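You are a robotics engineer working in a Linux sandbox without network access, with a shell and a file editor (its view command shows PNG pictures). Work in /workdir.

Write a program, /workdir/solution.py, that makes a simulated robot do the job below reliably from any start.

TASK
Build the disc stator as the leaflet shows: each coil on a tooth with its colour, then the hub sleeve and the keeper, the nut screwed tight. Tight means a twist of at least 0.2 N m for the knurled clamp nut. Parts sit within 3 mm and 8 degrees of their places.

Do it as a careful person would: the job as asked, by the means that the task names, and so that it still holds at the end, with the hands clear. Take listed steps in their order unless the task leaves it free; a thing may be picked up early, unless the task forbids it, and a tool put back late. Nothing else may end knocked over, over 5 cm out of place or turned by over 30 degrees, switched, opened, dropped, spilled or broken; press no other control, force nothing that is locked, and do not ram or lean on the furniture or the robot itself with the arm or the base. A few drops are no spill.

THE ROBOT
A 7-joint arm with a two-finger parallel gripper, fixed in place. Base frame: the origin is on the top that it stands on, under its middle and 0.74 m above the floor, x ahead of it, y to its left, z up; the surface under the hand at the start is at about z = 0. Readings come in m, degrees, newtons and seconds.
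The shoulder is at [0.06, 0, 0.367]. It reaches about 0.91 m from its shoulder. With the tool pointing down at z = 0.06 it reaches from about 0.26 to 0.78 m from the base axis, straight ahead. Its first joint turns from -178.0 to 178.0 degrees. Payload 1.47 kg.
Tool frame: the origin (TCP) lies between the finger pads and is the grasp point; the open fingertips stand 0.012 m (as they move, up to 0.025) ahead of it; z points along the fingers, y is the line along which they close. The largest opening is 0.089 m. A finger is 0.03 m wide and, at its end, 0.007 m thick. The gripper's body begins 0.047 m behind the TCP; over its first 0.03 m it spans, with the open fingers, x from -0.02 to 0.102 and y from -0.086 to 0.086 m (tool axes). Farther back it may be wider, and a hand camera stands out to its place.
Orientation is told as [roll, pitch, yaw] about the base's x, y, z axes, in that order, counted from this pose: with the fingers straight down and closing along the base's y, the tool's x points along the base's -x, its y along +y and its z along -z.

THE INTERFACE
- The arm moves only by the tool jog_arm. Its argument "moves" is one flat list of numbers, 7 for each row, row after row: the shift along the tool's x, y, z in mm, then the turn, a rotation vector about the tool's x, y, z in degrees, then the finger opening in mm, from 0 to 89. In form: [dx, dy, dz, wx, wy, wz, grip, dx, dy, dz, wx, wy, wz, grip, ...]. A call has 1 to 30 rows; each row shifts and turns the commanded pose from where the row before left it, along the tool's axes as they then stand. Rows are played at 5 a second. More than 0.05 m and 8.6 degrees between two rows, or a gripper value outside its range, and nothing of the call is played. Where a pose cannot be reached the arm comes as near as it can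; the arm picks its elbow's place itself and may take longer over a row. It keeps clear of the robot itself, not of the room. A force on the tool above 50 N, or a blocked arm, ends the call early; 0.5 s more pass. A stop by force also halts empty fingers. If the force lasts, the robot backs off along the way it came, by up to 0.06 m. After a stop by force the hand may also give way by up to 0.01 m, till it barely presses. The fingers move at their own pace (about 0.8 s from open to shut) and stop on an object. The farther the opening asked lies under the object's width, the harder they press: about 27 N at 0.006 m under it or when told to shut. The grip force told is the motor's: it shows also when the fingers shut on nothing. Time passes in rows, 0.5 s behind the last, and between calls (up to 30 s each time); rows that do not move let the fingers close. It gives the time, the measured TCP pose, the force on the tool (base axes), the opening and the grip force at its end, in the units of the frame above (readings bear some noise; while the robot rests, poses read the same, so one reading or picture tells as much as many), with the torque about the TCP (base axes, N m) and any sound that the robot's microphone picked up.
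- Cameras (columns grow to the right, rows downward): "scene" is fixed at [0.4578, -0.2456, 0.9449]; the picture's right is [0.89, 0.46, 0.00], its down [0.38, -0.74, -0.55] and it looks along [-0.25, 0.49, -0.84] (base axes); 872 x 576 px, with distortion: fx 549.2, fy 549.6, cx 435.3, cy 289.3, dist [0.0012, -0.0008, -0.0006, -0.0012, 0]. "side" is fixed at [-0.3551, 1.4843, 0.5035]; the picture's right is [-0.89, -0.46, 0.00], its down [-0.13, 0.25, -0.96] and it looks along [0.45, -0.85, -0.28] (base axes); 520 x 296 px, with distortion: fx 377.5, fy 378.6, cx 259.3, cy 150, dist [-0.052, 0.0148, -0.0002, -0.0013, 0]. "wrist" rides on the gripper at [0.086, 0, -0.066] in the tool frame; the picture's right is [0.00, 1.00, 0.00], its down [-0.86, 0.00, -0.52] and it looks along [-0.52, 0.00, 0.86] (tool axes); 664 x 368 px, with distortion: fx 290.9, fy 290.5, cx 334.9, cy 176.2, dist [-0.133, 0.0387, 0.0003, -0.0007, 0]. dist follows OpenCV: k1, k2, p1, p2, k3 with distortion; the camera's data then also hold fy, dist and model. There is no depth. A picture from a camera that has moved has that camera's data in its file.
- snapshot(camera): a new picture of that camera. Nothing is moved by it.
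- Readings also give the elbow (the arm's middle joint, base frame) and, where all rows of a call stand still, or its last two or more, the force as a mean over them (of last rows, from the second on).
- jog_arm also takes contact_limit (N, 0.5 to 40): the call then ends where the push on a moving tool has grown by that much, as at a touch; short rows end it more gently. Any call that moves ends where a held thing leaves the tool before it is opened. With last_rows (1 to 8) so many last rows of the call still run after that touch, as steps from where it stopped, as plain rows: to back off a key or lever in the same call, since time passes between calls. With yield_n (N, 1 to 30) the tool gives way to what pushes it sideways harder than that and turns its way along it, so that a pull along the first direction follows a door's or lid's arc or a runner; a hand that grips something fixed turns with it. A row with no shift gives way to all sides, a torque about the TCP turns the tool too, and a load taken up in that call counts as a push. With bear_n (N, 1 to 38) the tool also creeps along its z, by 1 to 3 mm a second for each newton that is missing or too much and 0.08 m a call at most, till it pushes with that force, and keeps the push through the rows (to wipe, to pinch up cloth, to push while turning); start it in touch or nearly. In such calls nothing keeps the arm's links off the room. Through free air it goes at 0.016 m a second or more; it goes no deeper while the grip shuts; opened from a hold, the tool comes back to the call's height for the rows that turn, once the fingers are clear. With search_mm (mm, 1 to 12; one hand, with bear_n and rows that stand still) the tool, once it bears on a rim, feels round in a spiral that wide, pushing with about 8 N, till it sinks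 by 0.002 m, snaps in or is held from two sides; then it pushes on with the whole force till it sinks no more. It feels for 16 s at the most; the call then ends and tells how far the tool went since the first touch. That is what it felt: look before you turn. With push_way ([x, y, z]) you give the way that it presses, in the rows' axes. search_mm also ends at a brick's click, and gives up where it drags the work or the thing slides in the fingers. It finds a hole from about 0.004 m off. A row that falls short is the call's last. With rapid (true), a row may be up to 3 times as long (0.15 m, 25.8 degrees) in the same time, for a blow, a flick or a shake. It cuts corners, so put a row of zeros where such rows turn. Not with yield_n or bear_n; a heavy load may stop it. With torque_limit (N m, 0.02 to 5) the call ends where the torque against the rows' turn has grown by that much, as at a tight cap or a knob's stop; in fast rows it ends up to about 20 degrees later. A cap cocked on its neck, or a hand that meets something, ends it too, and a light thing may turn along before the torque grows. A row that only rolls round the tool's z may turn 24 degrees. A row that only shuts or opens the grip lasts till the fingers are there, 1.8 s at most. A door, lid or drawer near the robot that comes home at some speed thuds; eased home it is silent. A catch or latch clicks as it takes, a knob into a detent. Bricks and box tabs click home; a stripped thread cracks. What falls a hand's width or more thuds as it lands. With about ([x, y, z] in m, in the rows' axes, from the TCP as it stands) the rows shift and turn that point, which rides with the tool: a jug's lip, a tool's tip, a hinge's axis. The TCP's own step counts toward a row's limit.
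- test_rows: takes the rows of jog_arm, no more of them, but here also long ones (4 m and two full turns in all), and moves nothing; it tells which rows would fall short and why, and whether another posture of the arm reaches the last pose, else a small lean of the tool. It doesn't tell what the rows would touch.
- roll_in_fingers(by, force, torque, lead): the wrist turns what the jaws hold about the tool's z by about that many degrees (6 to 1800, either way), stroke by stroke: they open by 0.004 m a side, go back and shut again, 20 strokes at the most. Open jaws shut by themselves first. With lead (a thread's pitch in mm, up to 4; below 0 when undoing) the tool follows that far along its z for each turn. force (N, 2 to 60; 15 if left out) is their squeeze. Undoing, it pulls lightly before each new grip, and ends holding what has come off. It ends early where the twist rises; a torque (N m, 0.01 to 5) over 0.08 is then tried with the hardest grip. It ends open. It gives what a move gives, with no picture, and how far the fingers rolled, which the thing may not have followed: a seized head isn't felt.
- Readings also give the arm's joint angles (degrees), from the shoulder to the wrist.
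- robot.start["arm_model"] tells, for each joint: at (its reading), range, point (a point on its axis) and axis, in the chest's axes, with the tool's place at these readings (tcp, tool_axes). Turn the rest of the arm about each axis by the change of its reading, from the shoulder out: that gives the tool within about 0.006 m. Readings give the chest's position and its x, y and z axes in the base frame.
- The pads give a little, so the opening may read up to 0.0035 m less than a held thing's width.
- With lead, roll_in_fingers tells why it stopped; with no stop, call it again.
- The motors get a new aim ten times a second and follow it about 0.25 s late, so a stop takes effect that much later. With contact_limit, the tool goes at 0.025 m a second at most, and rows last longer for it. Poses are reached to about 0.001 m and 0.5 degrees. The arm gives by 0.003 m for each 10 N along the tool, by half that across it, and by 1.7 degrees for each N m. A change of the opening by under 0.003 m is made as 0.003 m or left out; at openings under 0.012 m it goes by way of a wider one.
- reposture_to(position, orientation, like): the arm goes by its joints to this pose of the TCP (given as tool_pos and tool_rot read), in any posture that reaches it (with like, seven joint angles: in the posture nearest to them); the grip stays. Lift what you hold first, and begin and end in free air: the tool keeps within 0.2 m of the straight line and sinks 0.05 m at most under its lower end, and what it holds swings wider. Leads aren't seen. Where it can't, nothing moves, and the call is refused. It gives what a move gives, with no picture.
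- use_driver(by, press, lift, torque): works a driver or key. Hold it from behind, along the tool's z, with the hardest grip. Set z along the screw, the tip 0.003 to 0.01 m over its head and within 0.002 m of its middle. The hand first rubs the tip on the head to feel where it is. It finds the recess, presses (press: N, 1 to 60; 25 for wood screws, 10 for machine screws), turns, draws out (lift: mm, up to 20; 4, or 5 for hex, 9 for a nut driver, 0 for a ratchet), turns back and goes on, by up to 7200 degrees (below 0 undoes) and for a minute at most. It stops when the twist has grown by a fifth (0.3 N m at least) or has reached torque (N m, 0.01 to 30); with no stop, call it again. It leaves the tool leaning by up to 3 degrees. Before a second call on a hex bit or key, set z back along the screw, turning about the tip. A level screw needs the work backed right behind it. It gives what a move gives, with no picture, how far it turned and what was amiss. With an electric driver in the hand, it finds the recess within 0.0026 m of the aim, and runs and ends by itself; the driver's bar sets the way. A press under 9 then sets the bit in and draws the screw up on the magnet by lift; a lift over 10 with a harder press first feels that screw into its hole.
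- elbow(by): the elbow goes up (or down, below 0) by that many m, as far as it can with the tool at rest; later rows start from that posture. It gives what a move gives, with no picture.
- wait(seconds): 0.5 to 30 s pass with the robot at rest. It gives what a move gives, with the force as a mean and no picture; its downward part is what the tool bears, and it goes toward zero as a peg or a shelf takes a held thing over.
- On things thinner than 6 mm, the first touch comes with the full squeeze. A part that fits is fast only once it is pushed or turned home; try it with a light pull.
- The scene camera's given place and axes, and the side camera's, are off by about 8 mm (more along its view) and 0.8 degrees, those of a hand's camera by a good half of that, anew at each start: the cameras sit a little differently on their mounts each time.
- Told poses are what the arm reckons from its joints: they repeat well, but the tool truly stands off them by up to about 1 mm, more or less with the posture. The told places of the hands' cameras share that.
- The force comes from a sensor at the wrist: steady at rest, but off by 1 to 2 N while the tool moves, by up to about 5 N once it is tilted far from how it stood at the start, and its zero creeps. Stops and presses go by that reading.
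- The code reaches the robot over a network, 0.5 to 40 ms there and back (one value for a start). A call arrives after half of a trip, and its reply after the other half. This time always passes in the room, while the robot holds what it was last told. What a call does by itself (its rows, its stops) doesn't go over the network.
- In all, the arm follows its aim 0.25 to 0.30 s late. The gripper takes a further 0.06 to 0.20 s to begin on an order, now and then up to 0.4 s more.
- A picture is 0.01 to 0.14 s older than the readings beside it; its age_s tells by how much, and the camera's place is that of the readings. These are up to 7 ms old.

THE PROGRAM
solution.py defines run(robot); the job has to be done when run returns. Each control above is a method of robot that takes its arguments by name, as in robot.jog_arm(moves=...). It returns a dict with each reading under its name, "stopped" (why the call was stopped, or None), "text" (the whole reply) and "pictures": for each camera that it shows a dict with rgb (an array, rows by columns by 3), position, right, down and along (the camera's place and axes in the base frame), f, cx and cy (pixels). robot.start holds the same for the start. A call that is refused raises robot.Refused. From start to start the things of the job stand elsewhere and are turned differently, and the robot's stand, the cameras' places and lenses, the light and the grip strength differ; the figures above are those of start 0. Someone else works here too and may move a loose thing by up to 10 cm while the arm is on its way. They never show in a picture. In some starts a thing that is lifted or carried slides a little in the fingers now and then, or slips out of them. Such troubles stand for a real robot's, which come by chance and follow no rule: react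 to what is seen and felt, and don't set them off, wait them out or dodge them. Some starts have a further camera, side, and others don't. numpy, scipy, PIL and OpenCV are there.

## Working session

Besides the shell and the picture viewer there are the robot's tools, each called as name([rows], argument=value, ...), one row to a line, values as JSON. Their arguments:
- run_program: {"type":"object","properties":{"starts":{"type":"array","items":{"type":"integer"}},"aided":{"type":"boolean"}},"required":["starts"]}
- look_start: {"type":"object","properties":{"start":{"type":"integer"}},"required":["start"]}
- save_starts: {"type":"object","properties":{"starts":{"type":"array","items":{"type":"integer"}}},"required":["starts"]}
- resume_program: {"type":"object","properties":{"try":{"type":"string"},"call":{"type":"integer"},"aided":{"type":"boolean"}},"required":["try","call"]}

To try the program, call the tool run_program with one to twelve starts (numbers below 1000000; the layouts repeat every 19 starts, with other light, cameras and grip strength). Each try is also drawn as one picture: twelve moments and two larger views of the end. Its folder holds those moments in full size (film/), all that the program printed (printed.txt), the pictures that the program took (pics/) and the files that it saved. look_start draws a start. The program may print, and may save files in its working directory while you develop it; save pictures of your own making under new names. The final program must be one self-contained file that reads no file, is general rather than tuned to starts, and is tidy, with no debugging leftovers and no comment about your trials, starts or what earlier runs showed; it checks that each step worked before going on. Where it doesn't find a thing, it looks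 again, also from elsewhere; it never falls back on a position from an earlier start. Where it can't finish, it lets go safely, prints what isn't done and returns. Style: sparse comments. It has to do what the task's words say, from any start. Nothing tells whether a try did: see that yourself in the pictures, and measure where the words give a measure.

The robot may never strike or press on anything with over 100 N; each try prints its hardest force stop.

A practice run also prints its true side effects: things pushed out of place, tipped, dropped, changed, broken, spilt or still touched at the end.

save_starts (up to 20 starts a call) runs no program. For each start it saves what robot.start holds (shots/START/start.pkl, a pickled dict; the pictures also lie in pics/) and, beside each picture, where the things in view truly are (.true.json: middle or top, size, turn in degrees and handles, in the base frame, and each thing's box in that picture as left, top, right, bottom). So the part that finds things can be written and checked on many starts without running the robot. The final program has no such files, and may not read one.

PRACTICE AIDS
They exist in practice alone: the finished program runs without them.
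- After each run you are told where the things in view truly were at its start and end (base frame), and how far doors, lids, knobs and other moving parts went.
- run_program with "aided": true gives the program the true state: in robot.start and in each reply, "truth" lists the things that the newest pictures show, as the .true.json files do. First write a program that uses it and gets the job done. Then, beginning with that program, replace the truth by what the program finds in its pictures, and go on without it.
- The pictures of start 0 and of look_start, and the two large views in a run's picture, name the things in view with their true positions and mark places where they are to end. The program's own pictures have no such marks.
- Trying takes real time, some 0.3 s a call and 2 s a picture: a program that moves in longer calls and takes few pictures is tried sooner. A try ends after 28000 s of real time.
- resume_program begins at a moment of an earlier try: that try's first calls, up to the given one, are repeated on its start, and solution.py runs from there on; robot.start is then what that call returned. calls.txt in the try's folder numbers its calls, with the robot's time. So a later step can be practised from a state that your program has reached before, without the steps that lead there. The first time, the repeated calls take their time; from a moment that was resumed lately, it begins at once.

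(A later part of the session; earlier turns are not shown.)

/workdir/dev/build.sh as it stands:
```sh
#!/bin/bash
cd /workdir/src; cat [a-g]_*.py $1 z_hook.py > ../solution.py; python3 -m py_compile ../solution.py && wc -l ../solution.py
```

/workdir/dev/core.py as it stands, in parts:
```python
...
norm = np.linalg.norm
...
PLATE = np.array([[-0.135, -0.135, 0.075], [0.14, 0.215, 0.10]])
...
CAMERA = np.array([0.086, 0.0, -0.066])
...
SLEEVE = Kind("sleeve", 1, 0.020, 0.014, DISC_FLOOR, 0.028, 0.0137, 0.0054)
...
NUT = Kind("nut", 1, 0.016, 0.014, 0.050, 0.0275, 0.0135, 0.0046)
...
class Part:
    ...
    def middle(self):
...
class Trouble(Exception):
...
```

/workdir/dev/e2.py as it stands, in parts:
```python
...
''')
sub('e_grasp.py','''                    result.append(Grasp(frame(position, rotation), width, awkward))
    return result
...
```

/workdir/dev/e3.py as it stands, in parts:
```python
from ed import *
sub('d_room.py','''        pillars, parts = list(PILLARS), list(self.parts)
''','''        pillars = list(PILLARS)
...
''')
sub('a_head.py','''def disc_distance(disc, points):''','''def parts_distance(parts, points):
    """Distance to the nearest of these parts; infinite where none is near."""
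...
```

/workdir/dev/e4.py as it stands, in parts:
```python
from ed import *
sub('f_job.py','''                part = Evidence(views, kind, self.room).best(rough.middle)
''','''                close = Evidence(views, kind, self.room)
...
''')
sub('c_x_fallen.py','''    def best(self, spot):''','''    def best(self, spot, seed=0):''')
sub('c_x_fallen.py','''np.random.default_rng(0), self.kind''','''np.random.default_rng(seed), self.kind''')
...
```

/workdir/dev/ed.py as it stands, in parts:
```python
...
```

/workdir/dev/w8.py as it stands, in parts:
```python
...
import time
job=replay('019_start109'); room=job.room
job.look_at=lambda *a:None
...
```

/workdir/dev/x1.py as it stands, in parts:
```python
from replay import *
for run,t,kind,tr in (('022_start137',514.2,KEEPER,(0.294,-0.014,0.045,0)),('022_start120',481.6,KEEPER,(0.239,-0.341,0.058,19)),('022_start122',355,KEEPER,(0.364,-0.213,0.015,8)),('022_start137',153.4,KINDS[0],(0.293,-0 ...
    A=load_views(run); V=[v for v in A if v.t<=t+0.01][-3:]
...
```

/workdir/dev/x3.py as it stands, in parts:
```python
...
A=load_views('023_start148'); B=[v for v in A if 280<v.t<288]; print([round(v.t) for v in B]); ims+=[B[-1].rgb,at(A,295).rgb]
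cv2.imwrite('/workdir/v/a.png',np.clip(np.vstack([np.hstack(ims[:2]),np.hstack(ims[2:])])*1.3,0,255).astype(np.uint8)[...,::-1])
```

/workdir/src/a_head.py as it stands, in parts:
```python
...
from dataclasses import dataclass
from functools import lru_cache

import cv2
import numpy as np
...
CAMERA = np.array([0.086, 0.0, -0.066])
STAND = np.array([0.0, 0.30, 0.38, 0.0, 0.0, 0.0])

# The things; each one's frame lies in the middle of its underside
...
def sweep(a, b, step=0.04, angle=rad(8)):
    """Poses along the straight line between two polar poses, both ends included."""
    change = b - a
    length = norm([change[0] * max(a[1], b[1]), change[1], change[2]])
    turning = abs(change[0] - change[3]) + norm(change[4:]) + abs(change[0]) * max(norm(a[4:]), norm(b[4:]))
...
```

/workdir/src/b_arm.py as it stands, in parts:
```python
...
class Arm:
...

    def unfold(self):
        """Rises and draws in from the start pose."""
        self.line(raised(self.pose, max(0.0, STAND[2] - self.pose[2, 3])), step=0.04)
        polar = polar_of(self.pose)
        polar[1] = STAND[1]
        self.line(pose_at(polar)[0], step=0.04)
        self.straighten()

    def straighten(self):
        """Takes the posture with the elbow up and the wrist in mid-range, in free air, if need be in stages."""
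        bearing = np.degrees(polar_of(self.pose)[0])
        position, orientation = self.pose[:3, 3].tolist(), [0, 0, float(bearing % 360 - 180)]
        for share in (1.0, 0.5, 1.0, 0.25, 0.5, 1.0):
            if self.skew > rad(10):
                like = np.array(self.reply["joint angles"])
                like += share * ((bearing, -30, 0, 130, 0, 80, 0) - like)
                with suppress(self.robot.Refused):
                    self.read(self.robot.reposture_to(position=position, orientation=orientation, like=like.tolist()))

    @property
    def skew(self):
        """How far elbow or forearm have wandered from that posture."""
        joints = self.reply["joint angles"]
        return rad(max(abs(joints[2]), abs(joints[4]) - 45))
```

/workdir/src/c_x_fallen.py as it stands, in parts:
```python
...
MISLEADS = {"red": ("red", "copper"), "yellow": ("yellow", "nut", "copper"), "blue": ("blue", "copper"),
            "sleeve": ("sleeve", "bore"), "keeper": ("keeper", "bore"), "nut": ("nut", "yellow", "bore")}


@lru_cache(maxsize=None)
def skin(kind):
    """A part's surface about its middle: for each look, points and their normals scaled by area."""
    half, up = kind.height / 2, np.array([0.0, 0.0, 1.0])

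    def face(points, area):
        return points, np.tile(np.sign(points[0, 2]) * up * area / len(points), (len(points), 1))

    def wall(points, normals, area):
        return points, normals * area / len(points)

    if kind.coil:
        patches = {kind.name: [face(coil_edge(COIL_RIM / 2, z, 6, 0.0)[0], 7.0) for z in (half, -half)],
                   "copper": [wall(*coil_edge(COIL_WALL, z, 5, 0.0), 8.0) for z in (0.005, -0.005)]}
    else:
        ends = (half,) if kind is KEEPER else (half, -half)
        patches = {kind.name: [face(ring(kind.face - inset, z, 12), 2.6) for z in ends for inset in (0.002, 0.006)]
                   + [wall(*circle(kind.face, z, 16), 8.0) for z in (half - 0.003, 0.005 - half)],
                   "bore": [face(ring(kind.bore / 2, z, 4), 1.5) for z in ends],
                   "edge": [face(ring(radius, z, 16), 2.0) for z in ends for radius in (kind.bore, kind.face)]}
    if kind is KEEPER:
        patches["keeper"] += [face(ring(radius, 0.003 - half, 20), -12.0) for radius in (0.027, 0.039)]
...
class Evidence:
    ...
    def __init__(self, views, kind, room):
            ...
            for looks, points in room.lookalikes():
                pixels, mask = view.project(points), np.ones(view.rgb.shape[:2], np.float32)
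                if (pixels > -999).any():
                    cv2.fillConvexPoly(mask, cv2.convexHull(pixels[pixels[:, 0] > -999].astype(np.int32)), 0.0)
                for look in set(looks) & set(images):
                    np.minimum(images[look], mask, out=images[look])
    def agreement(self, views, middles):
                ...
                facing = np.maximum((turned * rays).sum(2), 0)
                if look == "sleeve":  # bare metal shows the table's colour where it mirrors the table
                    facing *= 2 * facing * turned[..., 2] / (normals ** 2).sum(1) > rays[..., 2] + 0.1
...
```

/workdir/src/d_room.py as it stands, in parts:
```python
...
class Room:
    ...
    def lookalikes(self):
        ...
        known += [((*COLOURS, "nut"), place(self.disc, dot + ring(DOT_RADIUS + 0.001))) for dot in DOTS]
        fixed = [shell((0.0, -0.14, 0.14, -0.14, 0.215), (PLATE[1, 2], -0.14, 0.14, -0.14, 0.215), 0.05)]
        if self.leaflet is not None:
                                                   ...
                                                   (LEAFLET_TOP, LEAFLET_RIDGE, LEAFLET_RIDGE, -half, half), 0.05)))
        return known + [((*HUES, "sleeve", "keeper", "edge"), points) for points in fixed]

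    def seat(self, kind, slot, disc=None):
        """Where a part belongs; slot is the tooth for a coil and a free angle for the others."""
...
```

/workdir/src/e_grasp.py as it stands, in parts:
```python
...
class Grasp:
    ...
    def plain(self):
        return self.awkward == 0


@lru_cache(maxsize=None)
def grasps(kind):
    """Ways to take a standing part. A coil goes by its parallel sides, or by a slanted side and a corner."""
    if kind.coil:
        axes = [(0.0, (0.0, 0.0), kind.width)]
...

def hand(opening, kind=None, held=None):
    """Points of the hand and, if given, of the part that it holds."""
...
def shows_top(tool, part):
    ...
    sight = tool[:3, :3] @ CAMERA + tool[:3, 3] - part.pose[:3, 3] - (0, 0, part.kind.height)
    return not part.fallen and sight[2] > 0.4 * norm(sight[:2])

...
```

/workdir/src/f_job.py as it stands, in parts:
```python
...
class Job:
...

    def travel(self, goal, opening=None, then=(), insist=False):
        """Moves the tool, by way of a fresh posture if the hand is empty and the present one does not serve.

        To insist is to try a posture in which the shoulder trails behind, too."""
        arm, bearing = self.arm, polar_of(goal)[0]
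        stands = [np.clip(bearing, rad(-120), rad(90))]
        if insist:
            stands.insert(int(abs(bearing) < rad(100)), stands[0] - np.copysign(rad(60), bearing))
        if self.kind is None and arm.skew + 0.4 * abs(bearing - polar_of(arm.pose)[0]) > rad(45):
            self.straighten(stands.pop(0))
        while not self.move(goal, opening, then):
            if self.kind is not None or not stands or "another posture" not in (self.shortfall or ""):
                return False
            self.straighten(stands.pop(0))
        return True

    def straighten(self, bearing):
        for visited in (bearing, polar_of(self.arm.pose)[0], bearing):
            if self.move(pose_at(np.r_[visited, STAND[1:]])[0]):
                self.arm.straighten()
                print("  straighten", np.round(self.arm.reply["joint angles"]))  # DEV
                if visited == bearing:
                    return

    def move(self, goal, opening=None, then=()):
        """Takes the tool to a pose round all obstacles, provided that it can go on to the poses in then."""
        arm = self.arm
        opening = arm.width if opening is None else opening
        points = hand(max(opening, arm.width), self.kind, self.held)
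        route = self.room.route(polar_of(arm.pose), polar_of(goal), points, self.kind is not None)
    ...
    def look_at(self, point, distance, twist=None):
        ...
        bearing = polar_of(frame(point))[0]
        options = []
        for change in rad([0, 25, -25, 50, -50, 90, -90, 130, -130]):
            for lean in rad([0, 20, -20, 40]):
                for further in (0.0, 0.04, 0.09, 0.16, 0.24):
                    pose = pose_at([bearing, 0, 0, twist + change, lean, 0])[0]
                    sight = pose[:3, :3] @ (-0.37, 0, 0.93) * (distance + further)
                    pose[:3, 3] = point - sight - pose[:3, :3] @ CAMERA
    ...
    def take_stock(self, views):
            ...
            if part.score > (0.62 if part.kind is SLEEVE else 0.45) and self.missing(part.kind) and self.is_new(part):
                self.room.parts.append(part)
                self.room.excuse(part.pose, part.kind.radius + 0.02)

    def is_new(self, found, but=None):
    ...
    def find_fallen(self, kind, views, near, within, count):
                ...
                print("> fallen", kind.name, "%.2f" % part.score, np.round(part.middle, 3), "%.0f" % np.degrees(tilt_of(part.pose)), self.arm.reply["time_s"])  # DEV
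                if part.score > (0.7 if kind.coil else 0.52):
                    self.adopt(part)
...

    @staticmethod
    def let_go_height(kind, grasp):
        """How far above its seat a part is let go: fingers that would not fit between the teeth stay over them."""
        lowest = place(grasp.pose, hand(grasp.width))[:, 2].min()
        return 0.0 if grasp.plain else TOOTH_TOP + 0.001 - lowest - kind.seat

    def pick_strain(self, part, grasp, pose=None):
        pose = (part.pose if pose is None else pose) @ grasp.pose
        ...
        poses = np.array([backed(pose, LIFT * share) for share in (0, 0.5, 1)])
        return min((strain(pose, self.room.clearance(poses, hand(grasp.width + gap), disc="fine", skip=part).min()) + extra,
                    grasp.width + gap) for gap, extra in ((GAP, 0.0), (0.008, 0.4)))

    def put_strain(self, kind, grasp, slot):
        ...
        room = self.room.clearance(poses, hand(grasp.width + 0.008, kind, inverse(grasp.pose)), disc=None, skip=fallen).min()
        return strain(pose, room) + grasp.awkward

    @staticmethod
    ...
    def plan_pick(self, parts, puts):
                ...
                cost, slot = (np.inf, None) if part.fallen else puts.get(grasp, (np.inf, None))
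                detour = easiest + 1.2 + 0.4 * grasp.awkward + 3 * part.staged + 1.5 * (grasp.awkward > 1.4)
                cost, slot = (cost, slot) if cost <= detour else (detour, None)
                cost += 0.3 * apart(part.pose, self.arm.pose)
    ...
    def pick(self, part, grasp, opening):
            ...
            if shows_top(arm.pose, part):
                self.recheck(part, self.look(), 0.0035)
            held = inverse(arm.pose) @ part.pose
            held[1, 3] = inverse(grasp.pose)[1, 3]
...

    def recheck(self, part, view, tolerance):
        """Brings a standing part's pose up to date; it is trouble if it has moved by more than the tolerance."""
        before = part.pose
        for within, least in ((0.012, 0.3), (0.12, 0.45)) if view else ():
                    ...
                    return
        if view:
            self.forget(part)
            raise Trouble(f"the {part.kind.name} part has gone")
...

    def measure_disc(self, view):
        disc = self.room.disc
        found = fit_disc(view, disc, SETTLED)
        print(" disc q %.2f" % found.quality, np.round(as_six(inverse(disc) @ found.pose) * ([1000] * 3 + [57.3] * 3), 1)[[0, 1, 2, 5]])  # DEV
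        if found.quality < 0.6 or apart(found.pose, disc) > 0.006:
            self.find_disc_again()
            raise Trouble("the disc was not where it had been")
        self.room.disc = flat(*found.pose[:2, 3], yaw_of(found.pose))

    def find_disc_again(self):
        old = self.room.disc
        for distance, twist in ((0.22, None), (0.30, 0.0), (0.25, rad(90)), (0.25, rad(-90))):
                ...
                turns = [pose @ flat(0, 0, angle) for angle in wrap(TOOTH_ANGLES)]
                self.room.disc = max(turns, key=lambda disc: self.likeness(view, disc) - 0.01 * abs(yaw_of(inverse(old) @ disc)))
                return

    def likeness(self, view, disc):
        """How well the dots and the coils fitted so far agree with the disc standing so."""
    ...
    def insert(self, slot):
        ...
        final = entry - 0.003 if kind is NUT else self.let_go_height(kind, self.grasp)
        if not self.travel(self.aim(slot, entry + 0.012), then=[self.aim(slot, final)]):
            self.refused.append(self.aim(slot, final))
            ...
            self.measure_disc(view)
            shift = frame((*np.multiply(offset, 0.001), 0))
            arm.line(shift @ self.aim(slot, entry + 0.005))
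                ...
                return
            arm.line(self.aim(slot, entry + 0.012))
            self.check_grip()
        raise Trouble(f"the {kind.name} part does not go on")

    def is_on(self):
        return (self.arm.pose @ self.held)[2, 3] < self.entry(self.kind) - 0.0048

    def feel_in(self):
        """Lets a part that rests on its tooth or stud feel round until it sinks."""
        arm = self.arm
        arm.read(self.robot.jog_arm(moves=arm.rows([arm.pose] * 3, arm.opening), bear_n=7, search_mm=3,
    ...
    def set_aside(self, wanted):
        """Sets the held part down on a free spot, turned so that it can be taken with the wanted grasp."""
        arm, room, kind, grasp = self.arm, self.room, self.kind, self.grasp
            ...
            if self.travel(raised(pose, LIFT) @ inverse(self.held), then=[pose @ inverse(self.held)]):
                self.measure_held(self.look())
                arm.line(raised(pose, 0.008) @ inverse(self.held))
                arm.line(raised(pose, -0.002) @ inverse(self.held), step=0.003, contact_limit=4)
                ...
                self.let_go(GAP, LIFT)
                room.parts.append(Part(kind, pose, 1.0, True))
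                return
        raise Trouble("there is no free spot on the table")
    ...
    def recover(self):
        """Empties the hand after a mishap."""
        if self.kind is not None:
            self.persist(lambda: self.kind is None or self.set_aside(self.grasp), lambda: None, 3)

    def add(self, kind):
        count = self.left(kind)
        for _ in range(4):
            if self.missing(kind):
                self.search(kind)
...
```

```bash
cd /workdir/dev; cat > e5.py <<'E'
from ed import *
sub('a_head.py','''STAND = np.array([0.0, 0.30, 0.38, 0.0, 0.0, 0.0])
''','''UPRIGHT = [(0.477, 0.37), (0.464, 0.31), (0.44, 0.252), (0.408, 0.20), (0.367, 0.155)]  # reach, height at joint 2 = 0
''')
between('b_arm.py','    def unfold(self):',None,'''    def unfold(self):
        """Rises from the start pose, untwists the wrist and draws in."""
        self.line(raised(self.pose, max(0.0, 0.38 - self.pose[2, 3])), step=0.04)
        bearing, reach, height, twist = polar_of(self.pose)[:4]
        self.swing([bearing, min(reach, 0.42), height, twist, 0, 0])
        self.screw(0.0, -rad(self.reply["joint angles"][6]), rad(15))
        self.raise_elbow()
        if self.skew > rad(45):
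            self.swing([bearing, *UPRIGHT[0], 0, 0, 0])
            self.straighten()
        self.swing([bearing, 0.30, height, 0, 0, 0])

    def raise_elbow(self):
        if self.skew > rad(20):
            before = np.round(self.reply["joint angles"])  # DEV
            with suppress(self.robot.Refused):
                self.read(self.robot.elbow(by=0.3))
            print("  elbow", before[[0, 1, 2, 4, 5]], np.round(self.reply["joint angles"])[[0, 1, 2, 4, 5]], self.reply["stopped"] or "")  # DEV

    def straighten(self):
        """Brings the joints to mid-range; with the upper arm upright the tool hardly stirs in that."""
        bearing, joints = float(np.degrees(polar_of(self.pose)[0])), self.reply["joint angles"]
        if self.skew > rad(10):
            with suppress(self.robot.Refused):
                self.read(self.robot.reposture_to(position=self.pose[:3, 3].tolist(), orientation=[0, 0, bearing % 360 - 180],
                                                  like=[bearing, 0, 0, joints[3], 0, 180 - joints[3], 0]))
            print("  straighten", np.round(joints), np.round(self.reply["joint angles"]), self.reply["stopped"] or "")  # DEV

    @property
    def skew(self):
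        """How far elbow or forearm have wandered from mid-range."""
        joints = self.reply["joint angles"]
        return rad(max(abs(joints[2]), abs(joints[4]) - 45))
''')
sub('a_head.py','''    change = b - a
    length''','''    change = np.subtract(b, a)
    length''')
between('f_job.py','    def travel(self','    def move(self','''    def travel(self, goal, opening=None, then=(), insist=False):
        """Moves the tool, by way of a fresh posture if the hand is empty and the present one does not serve.

        To insist is to try a posture in which the shoulder trails behind, too."""
        arm, bearing = self.arm, polar_of(goal)[0]
        stands = [np.clip(bearing, rad(-120), rad(90))]
        if insist:
            stands.insert(int(abs(bearing) < rad(100)), stands[0] - np.copysign(rad(60), bearing))
        arm.raise_elbow()
        if self.kind is None and arm.skew > rad(45):
            self.straighten(polar_of(arm.pose)[0])
        if self.kind is None and arm.skew + 0.4 * abs(bearing - polar_of(arm.pose)[0]) > rad(50):
            self.straighten(stands.pop(0))
        while not self.move(goal, opening, then):
            if self.kind is not None or not stands or "another posture" not in (self.shortfall or ""):
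                return False
            self.straighten(stands.pop(0))
        return True

    def straighten(self, bearing):
        """Renews the arm's posture in free air near this bearing."""
        bearing = np.clip(bearing, rad(-120), rad(90))
        poses = pose_at([[bearing + shift, *stand, 0, 0, 0] for shift in rad([0, -25, 25, -50, 50]) for stand in UPRIGHT])
        for pose in poses[self.room.clearance(poses, hand(self.arm.width)) > 0.04][:3]:
            if self.move(pose):
                self.arm.straighten()
                return

''')
# occluded disc, last recheck
sub('f_job.py','''                self.recheck(part, self.look(), 0.0035)
''','''                self.recheck(part, self.look(), 0.0035, sure=True)
''')
sub('f_job.py','''    def recheck(self, part, view, tolerance):
        """Brings a standing part's pose up to date; it is trouble if it has moved by more than the tolerance."""
''','''    def recheck(self, part, view, tolerance, sure=False):
        """Brings a standing part's pose up to date; it is trouble if it has moved by more than the tolerance.

        Unless it is sure to be there, a part that does not show is looked for anew."""
''')
sub('f_job.py','''        if view:
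            self.forget(part)''','''        if view and not sure:
            self.forget(part)''')
between('d_room.py','        fixed = [shell((0.0, -0.14','    def seat(self','''        return known

''')
between('c_x_fallen.py','                pixels, mask = view.project(points)','                for look in set(looks)','''                pixels, mask = view.project(points), np.ones(view.rgb.shape[:2], np.float32)
                if pixels.min() > -999:
                    cv2.fillConvexPoly(mask, cv2.convexHull(pixels.astype(np.int32)), 0.0)
''')
E
PYTHONPATH=. python3 e5.py; cat > x4.py <<'E'
from replay import *
np.set_printoptions(suppress=True,linewidth=170)
L=log('023_start147')
i=[i for i,(n,k,d) in enumerate(L) if d.get('time_s',0)>229.5][0]
job=replay('023_start147',i-1); room=job.room
part=[p for p in room.parts if p.kind.name=='yellow'][0]; print(part.pose[:3,3],np.degrees(yaw_of(part.pose)), room.leaflet[:2,3], np.degrees(yaw_of(room.leaflet)))
for starts,shifts in strokes(part):
    fr=np.minimum(*[room.clearance(raised(starts,by),hand(0.0),disc='fine',skip=part) for by in (0,HOVER)])
    o=np.argsort(-fr)[:5]
    for j in o: print(round(fr[j],4),np.round(np.degrees(polar_of(starts[j])[3:])),arm_balls(starts[j][None])[1], strain(starts[j],fr[j]))
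pickle.dump((room,part),open('/tmp/r147.pkl','wb'))
j2=replay('019_start109'); print(j2.room.leaflet[:2,3],np.degrees(yaw_of(j2.room.leaflet)))
cv2.imwrite('/workdir/v/a.png',cv2.resize(np.hstack([roommap(room)[60:280,80:300],roommap(j2.room)[60:280,80:300]]),None,fx=3,fy=3,interpolation=cv2.INTER_NEAREST)[...,::-1])
E
python3 x4.py
```

```text
Traceback (most recent call last):
  File "/workdir/dev/x4.py", line 6, in <module>
    part=[p for p in room.parts if p.kind.name=='yellow'][0]; print(part.pose[:3,3],np.degrees(yaw_of(part.pose)), room.leaflet[:2,3], np.degrees(yaw_of(room.leaflet)))
                                                                                                                   ~~~~~~~~~~~~^^^^^^
TypeError: 'NoneType' object is not subscriptable
```

View /workdir/v/a.png

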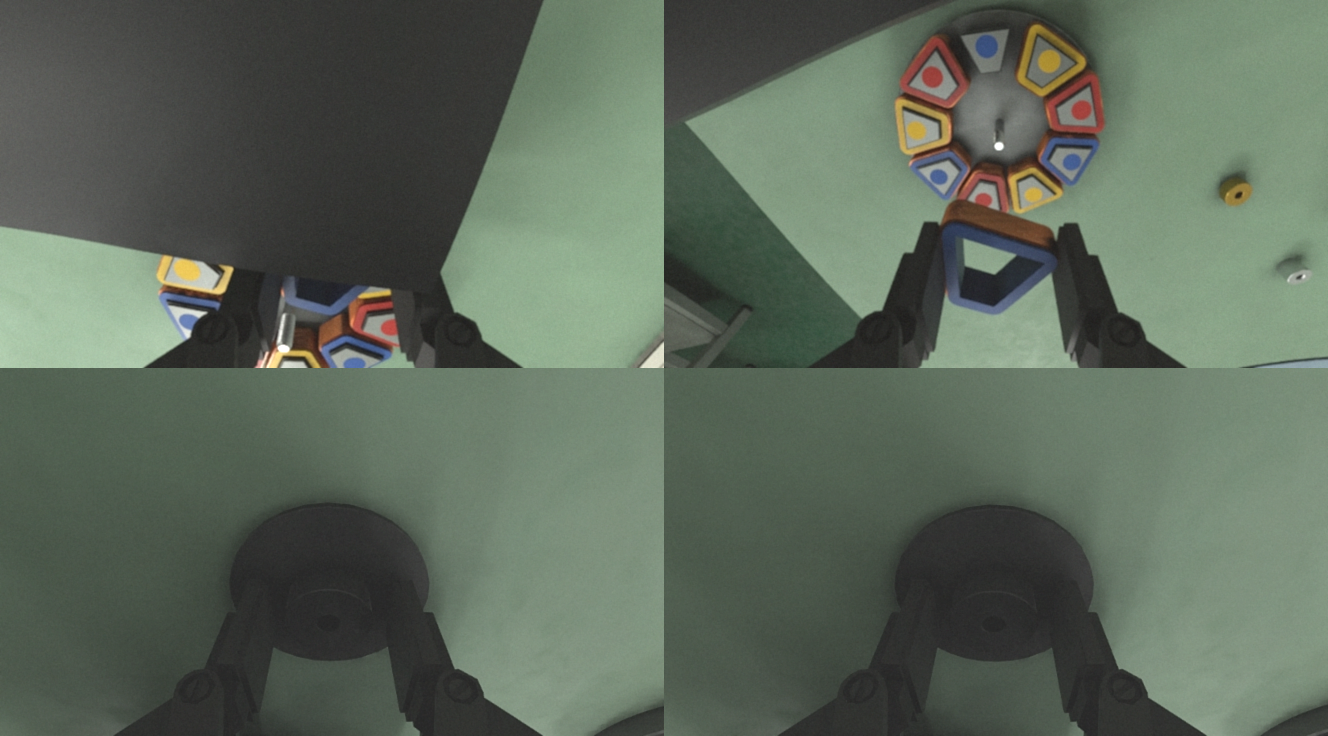

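```bash
cd /workdir/dev; cat > x4.py <<'E'
from replay import *
np.set_printoptions(suppress=True,linewidth=170)
L=log('023_start147')
i=[i for i,(n,k,d) in enumerate(L) if d.get('time_s',0)>229.5][0]
job=replay('023_start147',i-1); room=job.room
print(room.find_leaflet(), len(job.views))
for v in job.views[:16]: print(np.round(polar_of(v.tool)*[57.3,1,1,57.3,57.3,57.3],2))
j2=replay('019_start109'); print(j2.room.leaflet[:2,3],np.degrees(yaw_of(j2.room.leaflet)),j2.room.find_leaflet())
pickle.dump(job.views,open('/tmp/v147.pkl','wb'))
cv2.imwrite('/workdir/v/a.png',cv2.resize(np.hstack([roommap(room)[30:250,110:330],roommap(j2.room)[30:250,110:330]]),None,fx=2.5,fy=2.5,interpolation=cv2.INTER_NEAREST)[...,::-1])
E
python3 x4.py && echo ok
```

```text
1.001973508630757 15
[   6.68    0.22    0.39 -131.73  -13.4   -61.18]
[-33.93   0.48   0.13  -0.02 -20.2   -0.01]
[-30.66   0.51   0.1  113.18 -19.93   1.  ]
[-33.17   0.47   0.17  40.53  -0.    -0.  ]
[-36.72   0.45   0.1  -42.92  -0.14   0.01]
[ -36.09    0.48    0.14 -112.2     0.05    0.13]
[-17.86   0.77   0.13 -33.23  19.86  -0.01]
[-72.15   0.48   0.22 -32.15  -0.35   0.37]
[-85.08   0.27   0.14 -33.18   0.28   0.3 ]
[-18.8    0.66   0.14 -33.9   -0.58  -0.03]
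[-6.18  0.67  0.36 89.63  0.5  -0.3 ]
[-6.45  0.68  0.13 90.47 19.7  -0.06]
[-80.99   0.2    0.13  94.47 -19.57   1.22]
[-8.75  0.36  0.28 82.22 39.12  8.86]
[-11.3    0.22   0.13  85.26 -19.74   1.02]
trouble there is no room to take and fit a yellow part
[0.41885073 0.03488347] 88.0 0.9180710091496047
ok[ WARN:0@47.567] global loadsave.cpp:1063 imwrite_ Unsupported depth image for selected encoder is fallbacked to CV_8U.
```

```bash
cd /workdir/dev; cat > e6.py <<'E'
from ed import *
sub('d_room.py','''    def seat(self, kind''','''    @staticmethod
    def hidden(tool, points):
        """The share of these points that the robot's plate hides from the wrist camera."""
        rays = np.linspace(points, place(tool, CAMERA[None]), 30)
        return ((rays > PLATE[0]) & (rays < PLATE[1])).all(2).any(0).mean()

    def seat(self, kind''')
sub('e_grasp.py','''    return not part.fallen and sight[2] > 0.4 * norm(sight[:2])''','''    return (not part.fallen and sight[2] > 0.4 * norm(sight[:2])
            and Room.hidden(tool, place(part.pose, outline(part.kind))) < 0.2)''')
sub('f_job.py','''        return strain(pose, room) + grasp.awkward
''','''        return strain(pose, room) + grasp.awkward + 5 * self.room.hidden(poses[-1], place(self.room.disc, DOTS))
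''')
between('f_job.py','    def measure_disc(self','    def find_disc_again','''    def measure_disc(self, view):
        """Brings the disc's pose up to date; tells whether it shows about where it was."""
        disc = self.room.disc
        found = fit_disc(view, disc, SETTLED)
        print(" disc q %.2f" % found.quality, np.round(as_six(inverse(disc) @ found.pose) * ([1000] * 3 + [57.3] * 3), 1)[[0, 1, 2, 5]])  # DEV
        if found.quality < 0.6 or apart(found.pose, disc) > 0.006:
            return False
        self.room.disc = flat(*found.pose[:2, 3], yaw_of(found.pose))
        return True

''')
sub('f_job.py','''- 0.01 * abs(yaw_of(inverse(old) @ disc)))
                return
''','''- 0.01 * abs(yaw_of(inverse(old) @ disc)))
                return
        raise Trouble("the disc is not in sight")
''')
between('f_job.py','        if not self.travel(self.aim(slot, entry + 0.012)','            shift = frame((*np.multiply','''        for sought in (False, True):
            if (self.put_strain(kind, self.grasp, slot) == np.inf
                    or not self.travel(self.aim(slot, entry + 0.012), then=[self.aim(slot, final)])):
                self.refused.append(self.aim(slot, final))
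                raise Trouble("the arm cannot get to the disc that way")
            if self.measure() or sought:
                break
            self.find_disc_again()
        for offset in [(0, 0), (0, 0), (1.5, 0), (-1.5, 0), (0, 1.5), (0, -1.5)]:
''')
sub('f_job.py','''            arm.line(self.aim(slot, entry + 0.012))
            self.check_grip()
        raise Trouble(f"the {kind.name} part does not go on")
''','''            arm.line(self.aim(slot, entry + 0.012))
            self.check_grip()
            self.measure()
        raise Trouble(f"the {kind.name} part does not go on")

    def measure(self):
        view = self.look()
        self.measure_held(view)
        return self.measure_disc(view)
''')
sub('f_job.py','''        """Empties the hand after a mishap."""
''','''        """Empties the hand after a mishap."""
        if self.room.leaflet is None:
            self.room.find_leaflet()
''')
E
PYTHONPATH=. python3 e6.py; cat > x10.py <<'E'
from replay import *
ims=[]
for run,t,kind in (('023_start1007',732,NUT),('023_start1007',385.8,SLEEVE),('023_start1010',243,SLEEVE)):
    A=load_views(run); V=[v for v in A if v.t<=t+0.01][-3:]
    room=Room(); room.disc=V[-1].state[2]
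    job=replay(run,V[0].call); room=job.room
    tr=[x for x in V[-1].truth if kind.name in x['name']][0]
    ev=Evidence(V,kind,room); p=ev.best(np.array(tr['centre'])); print(run,'%.2f'%p.score,np.round(p.middle,4),np.degrees(tilt_of(p.pose)).round(),tr['centre'],tr['tilt'])
    full=skin(kind)
    import core
    for look in full:
        core.skin=lambda k:{look:full[look]}
        r,s=ev.agreement(V,(p.pose@frame((0,0,kind.height/2)))[None]); print('   ',look,np.round(r/s,2),np.round(s,1))
    core.skin=skin
    row=[]
    for v in V:
        c=v.project(p.middle[None])[0]; M=np.array([[3,0,130-3*c[0]],[0,3,130-3*c[1]]])
        row.append(cv2.warpAffine(np.clip(v.rgb*1.3,0,255),M,(260,260)))
    for look in (kind.name,'edge'): row.append(cv2.warpAffine(np.dstack([ev.images[v][look]*127+127]*3),M,(260,260)))
    ims.append(np.hstack(row))
cv2.imwrite('/workdir/v/a.png',np.vstack(ims)[...,::-1].astype(np.uint8))
E
python3 x10.py && echo ok
```

```text
023_start1007 0.47 [0.2599 0.3173 0.0448] 6.0 [0.261, 0.318, 0.044] 1
    nut [0.4] [18.]
    bore [-0.] [4.1]
    edge [0.76] [10.9]
023_start1007 0.97 [0.266  0.3365 0.0216] 1.0 [0.267, 0.337, 0.022] 0
    sleeve [0.97] [14.3]
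    bore [1.] [4.1]
    edge [0.95] [11.]
023_start1010 0.84 [ 0.5404 -0.155   0.0289] 79.0 [0.539, -0.153, 0.026] 90
    sleeve [1.] [10.]
    bore [0.09] [1.]
    edge [0.53] [2.6]
ok
```

View /workdir/v/a.png

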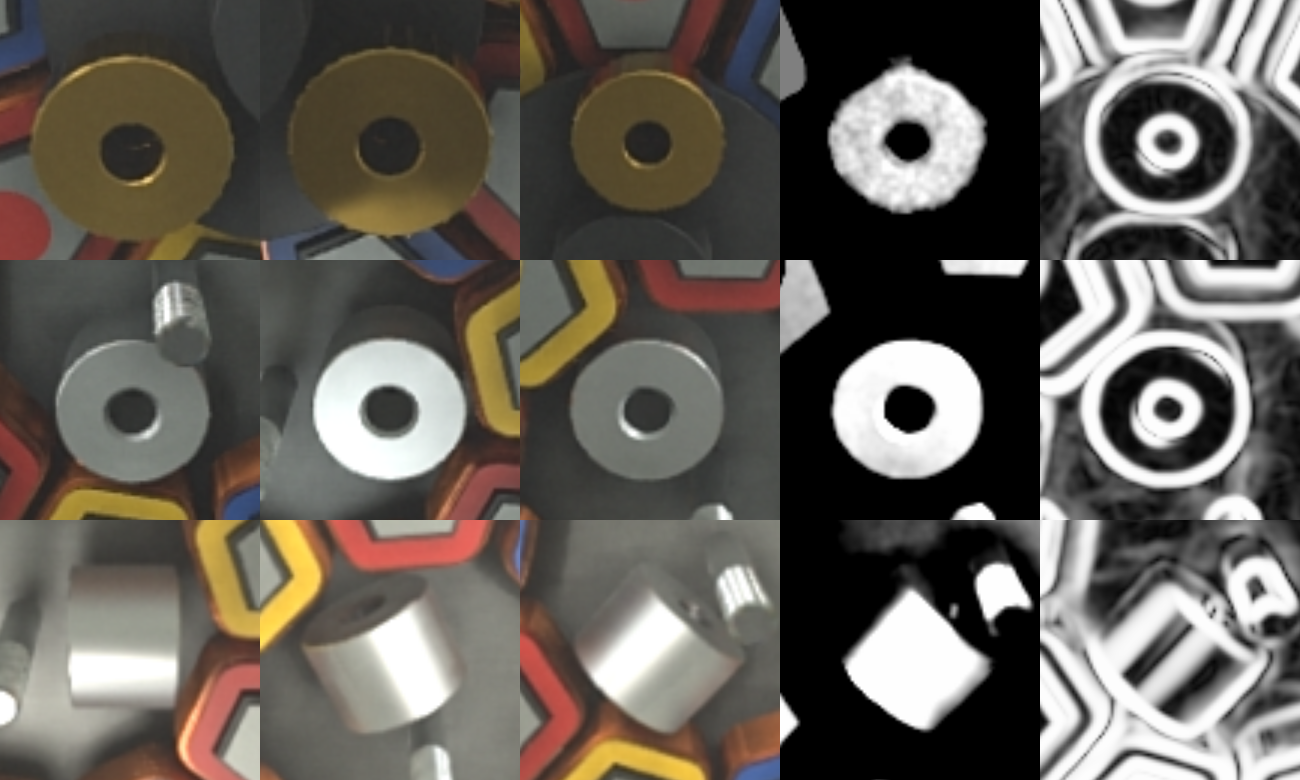

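```bash
cd /workdir/dev; cat > e7.py <<'E'
from ed import *
between('e_grasp.py','@lru_cache(maxsize=None)\ndef tight_grasps','def hand(opening','''@lru_cache(maxsize=None)
def tight_grasps(kind):
    """Further ways to take a part where there is little room: from any side, off centre, high up or crosswise."""
    points = outline(kind) if kind.coil else ring(kind.width / 2, 0.0, 24)
    result = []
    for heading in rad(np.arange(0, 360, 15)):
        along, across = (points @ turn((0, 0, heading))).T[:2]
        width, middle = np.ptp(across), (across.max() + across.min()) / 2
        ends = np.mean([along[side * across > (side * across).max() - 0.001].mean() for side in (1, -1)])
        for pitch, aside, high in product(rad([0, 20, -20, 35, -35, 48, -48, 90, -90]),
                                          (0, 0.006, -0.006, 0.011, -0.011), (False, True)):
            rotation = turn((0, 0, heading)) @ FLIP @ turn((0, pitch, 0))
            touch = turn((0, 0, heading)) @ (ends, middle, kind.height - (0.004 if high else 0.009))
            pose = frame(touch - rotation @ (aside, 0, tip_ahead(width) - 0.004), rotation)
            grasp = Grasp(pose, width, 1.3 + 60 * (width - kind.width) + abs(pitch) + 50 * abs(aside) + 0.4 * high)
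            if place(pose, hand(width))[:, 2].min() > 0.004 or grasp.crosswise and kind is not KEEPER and not high:
                result.append(grasp)
    return result


''')
sub('e_grasp.py','''        return self.awkward == 0
''','''        return self.awkward == 0

    @property
    def crosswise(self):
        """Whether the hand is square to the part's axis, so that it cannot stand the part up."""
        return tilt_of(self.pose) > rad(80)
''')
sub('a_head.py','from functools import lru_cache\n','from functools import lru_cache\nfrom itertools import product\n')
sub('f_job.py','((GAP, 0.0), (0.008, 0.4)))','((GAP, 0.0), (0.008, 0.4), (0.005, 0.8)))')
sub('f_job.py','''+ 3 * part.staged + 1.5 * (grasp.awkward > 1.4)
''','''+ 3 * part.staged + 1.5 * (grasp.awkward > 1.4) + 6 * grasp.crosswise
''')
sub('f_job.py','''        options = []
        for i in np.argsort(costs)[:60:6]:
            for yaw in rad(np.arange(0, 360, 30)):
                pose = flat(*spots[i], yaw)
                cost = self.pick_strain(None, grasp, pose)[0] + kind.coil * self.pick_strain(None, wanted, pose)[0]
''','''        rest = frame(rotation=(arm.pose @ self.held)[:3, :3] if grasp.crosswise else None)
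        rest = raised(rest, -place(rest, outline(kind))[:, 2].min())
        options = []
        for i in np.argsort(costs)[:60:6]:
            for yaw in rad(np.arange(0, 360, 30)):
                pose = flat(*spots[i], yaw) @ rest
                cost = self.pick_strain(None, grasp, pose)[0]
                if kind.coil and not grasp.crosswise:
                    cost += self.pick_strain(None, wanted, pose)[0]
''')
sub('f_job.py','''                self.measure_held(self.look())
                arm.line(raised(pose, 0.008)''','''                if shows_top(arm.pose, Part(kind, arm.pose @ self.held, fallen=grasp.crosswise)):
                    self.measure_held(self.look())
                arm.line(raised(pose, 0.008)''')
sub('f_job.py','''                room.parts.append(Part(kind, pose, 1.0, True))
''','''                room.parts.append(Part(kind, pose, staged=True))
                if grasp.crosswise:
                    self.forget(room.parts[-1])
''')
sub('f_job.py','''"""Sets the held part down on a free spot, turned so that it can be taken with the wanted grasp."""''','''"""Sets the held part down on a free spot, if it can upright and ready for the wanted grasp."""''')
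sub('f_job.py','''if part.score > (0.7 if kind.coil else 0.52):''','''if part.score > {NUT: 0.45, KEEPER: 0.52}.get(kind, 0.68):''')
sub('f_job.py','''        for _ in range(4):
            if self.missing(kind):''','''        for _ in range(5):
            if self.missing(kind):''')
sub('c_x_fallen.py','''if look == "sleeve":  # bare metal shows the table's colour where it mirrors the table''','''if look in ("sleeve", "nut"):  # metal hides its colour where it mirrors what is below''')
sub('c_x_fallen.py','''"sleeve": ("sleeve", "bore"), "keeper": ("keeper", "bore"), "nut": ("nut", "yellow", "bore")}''','''"sleeve": ("sleeve",), "keeper": ("keeper",), "nut": ("nut", "yellow")}''')
E
PYTHONPATH=. python3 e7.py; cat > x11.py <<'E'
from replay import *
import time
print([len(tight_grasps(k)) for k in KINDS[2:]])
for run,t,kind in (('023_start1007',732,NUT),('023_start1007',385.8,SLEEVE),('023_start1010',243,SLEEVE),('022_start120',481.6,KEEPER),('022_start137',153.4,KINDS[0])):
    A=load_views(run); V=[v for v in A if v.t<=t+0.01][-3:]
    job=replay(run,V[0].call); room=job.room
    ts=[x for x in V[-1].truth if kind.name in x['name']]; tr=max(ts,key=lambda x:x['centre'][2])
    p=Evidence(V,kind,room).best(np.array(tr['centre'])); room.parts.append(p); t0=time.time()
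    puts=job.plan_puts(kind); plan=job.plan_pick([p],puts)
    if plan:
        g=plan[1]; pose=p.pose@g.pose; print(run,kind.name,'%.2f'%p.score,'tilt %.0f pitch %.0f awk %.2f open %.3f'%(np.degrees(tilt_of(p.pose)),np.degrees(tilt_of(g.pose)),g.awkward,plan[2]),np.round(np.degrees(polar_of(pose)[3:])),'room',room.clearance(pose,hand(plan[2]),disc='fine',skip=p).round(4),'%.1f s'%(time.time()-t0))
    else: print(run,'no plan')
E
python3 x11.py
```

```text
[1032, 1032, 528, 528]
023_start1007 nut 0.73 tilt 3 pitch 8 awk 0.28 open 0.042 [-62.   3.   4.] room [0.0062] 1.1 s
023_start1007 no plan
023_start1010 sleeve 0.84 tilt 79 pitch 90 awk 3.42 open 0.033 [-32.  11.   2.] room [0.0014] 0.6 s
022_start120 keeper 0.80 tilt 17 pitch 0 awk 0.00 open 0.047 [ 5. 15. -8.] room [0.0133] 0.1 s
022_start137 red 0.93 tilt 34 pitch 32 awk 1.12 open 0.056 [ 19.  -5. -12.] room [0.0085] 0.3 s
```

```bash
cd /workdir/dev; cat > x12.py <<'E'
from replay import *
np.set_printoptions(suppress=True,linewidth=170)
run,t,kind='023_start1007',385.8,SLEEVE
A=load_views(run); V=[v for v in A if v.t<=t+0.01][-3:]
job=replay(run,V[0].call); room=job.room
p=Evidence(V,kind,room).best(np.array([0.267,0.337,0.022])); pickle.dump((room,p),open('/tmp/r1007.pkl','wb'))
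res=[]
for g in tight_grasps(kind):
    if g.crosswise: continue
    pose=p.pose@g.pose; H=place(pose,hand(g.width+0.005)); d=room.stator_distance(H); j=d.argmin(); l=place(inverse(room.disc),H[j:j+1])[0]
    res.append((d[j]*1000,np.degrees(tilt_of(g.pose)),g.awkward,np.degrees(polar_of(pose)[3]),*(hand(g.width+0.005)[j]*1000),np.hypot(*l[:2])*1000,l[2]*1000))
print(np.round(sorted(res,reverse=True)[:8],1))
E
python3 x12.py
```

```text
[[  0.5  48.    3.1  88.8  -7.5 -24.5  24.4  38.6  27.3]
 [  0.2   0.    1.8 -90.3 -15.   25.8  16.9  38.7  26. ]
 [  0.2   0.    1.8  89.7  15.  -25.8  16.9  38.7  26. ]
 [  0.    0.    2.2 -90.3 -15.   25.8  16.9  38.8  31. ]
 [  0.    0.    2.2  89.7  15.  -25.8  16.9  38.8  31. ]
 [ -0.   48.    3.1 103.7  -7.5 -24.5  24.4  42.   27.2]
 [ -0.2  48.    2.8 104.2  -7.5 -24.5  24.4  39.9  23.5]
 [ -0.3  35.    2.6 -76.3  -7.5  24.5  24.4  47.8  31.7]]
```

```bash
cd /workdir/dev; cat > e8.py <<'E'
from ed import *
sub('f_job.py','''        return min((strain(pose, self.room.clearance(poses, hand(grasp.width + gap), disc="fine", skip=part).min()) + extra,
                    grasp.width + gap) for gap, extra in ((GAP, 0.0), (0.008, 0.4), (0.005, 0.8)))
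''','''        daring = 0.002 if part and part.fallen else 0.0
        options = []
        for gap, extra in ((GAP, 0.0), (0.008, 0.4), (0.005, 0.8)):
            room = self.room.clearance(poses, hand(grasp.width + gap), disc="fine", skip=part).min()
            options.append((strain(pose, room + daring) + extra, grasp.width + gap))
            if not -0.008 < room < 0.012:
                break
        return min(options)
''')
sub('f_job.py','''        room.parts.append(part)
        room.excuse(part.pose, kind.radius + 0.025)
''','''        if not kind.coil:
            toward = np.array([0, 0, 1.0]) if tilt_of(part.pose) > rad(45) else room.disc[:3, 3] - part.middle
            part.pose = part.pose @ flat(0, 0, np.arctan2(toward @ part.pose[:3, 1], toward @ part.pose[:3, 0]))
        room.parts.append(part)
        room.excuse(part.pose, kind.radius + 0.025)
''')
E
PYTHONPATH=. python3 e8.py; sed -i 's/room.parts.append(p); t0/job.adopt(p); t0/' x11.py; python3 x11.py; ./build.sh y_drop.py
```

```text
[1032, 1032, 528, 528]
023_start1007 nut 0.73 tilt 3 pitch 8 awk 0.28 open 0.042 [-62.   3.   4.] room [0.0062] 1.0 s
023_start1007 sleeve 0.97 tilt 1 pitch 0 awk 1.85 open 0.033 [87. -1.  1.] room [0.0008] 3.1 s
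023_start1010 sleeve 0.84 tilt 79 pitch 90 awk 3.42 open 0.042 [-30.  17.  -7.] room [0.001] 0.3 s
022_start120 keeper 0.80 tilt 17 pitch 0 awk 0.00 open 0.047 [ 4. 15. -8.] room [0.0129] 0.1 s
022_start137 red 0.93 tilt 34 pitch 32 awk 1.12 open 0.056 [ 19.  -5. -12.] room [0.0085] 0.3 s
1900 ../solution.py
```

```bash
cd /workdir; ls; wc -l src/* solution.py; cat dev/build.sh; ls runs 2>/dev/null | tail -5
```

```text
__pycache__
dev
pics
runs
shots
solution.py
src
start0
v
   294 src/a_head.py
    87 src/b_arm.py
   102 src/c_view.py
   184 src/c_w_find.py
   119 src/c_x_fallen.py
   204 src/d_room.py
   110 src/e_grasp.py
   724 src/f_job.py
    12 src/g_run.py
    31 src/y_drop.py
    10 src/y_probe.py
    33 src/z_hook.py
  1900 solution.py
  3810 total
#!/bin/bash
cd /workdir/src; cat [a-g]_*.py $1 z_hook.py > ../solution.py; python3 -m py_compile ../solution.py && wc -l ../solution.py
023_start154
023_start165
024_start12
024_start147
024_start8
```

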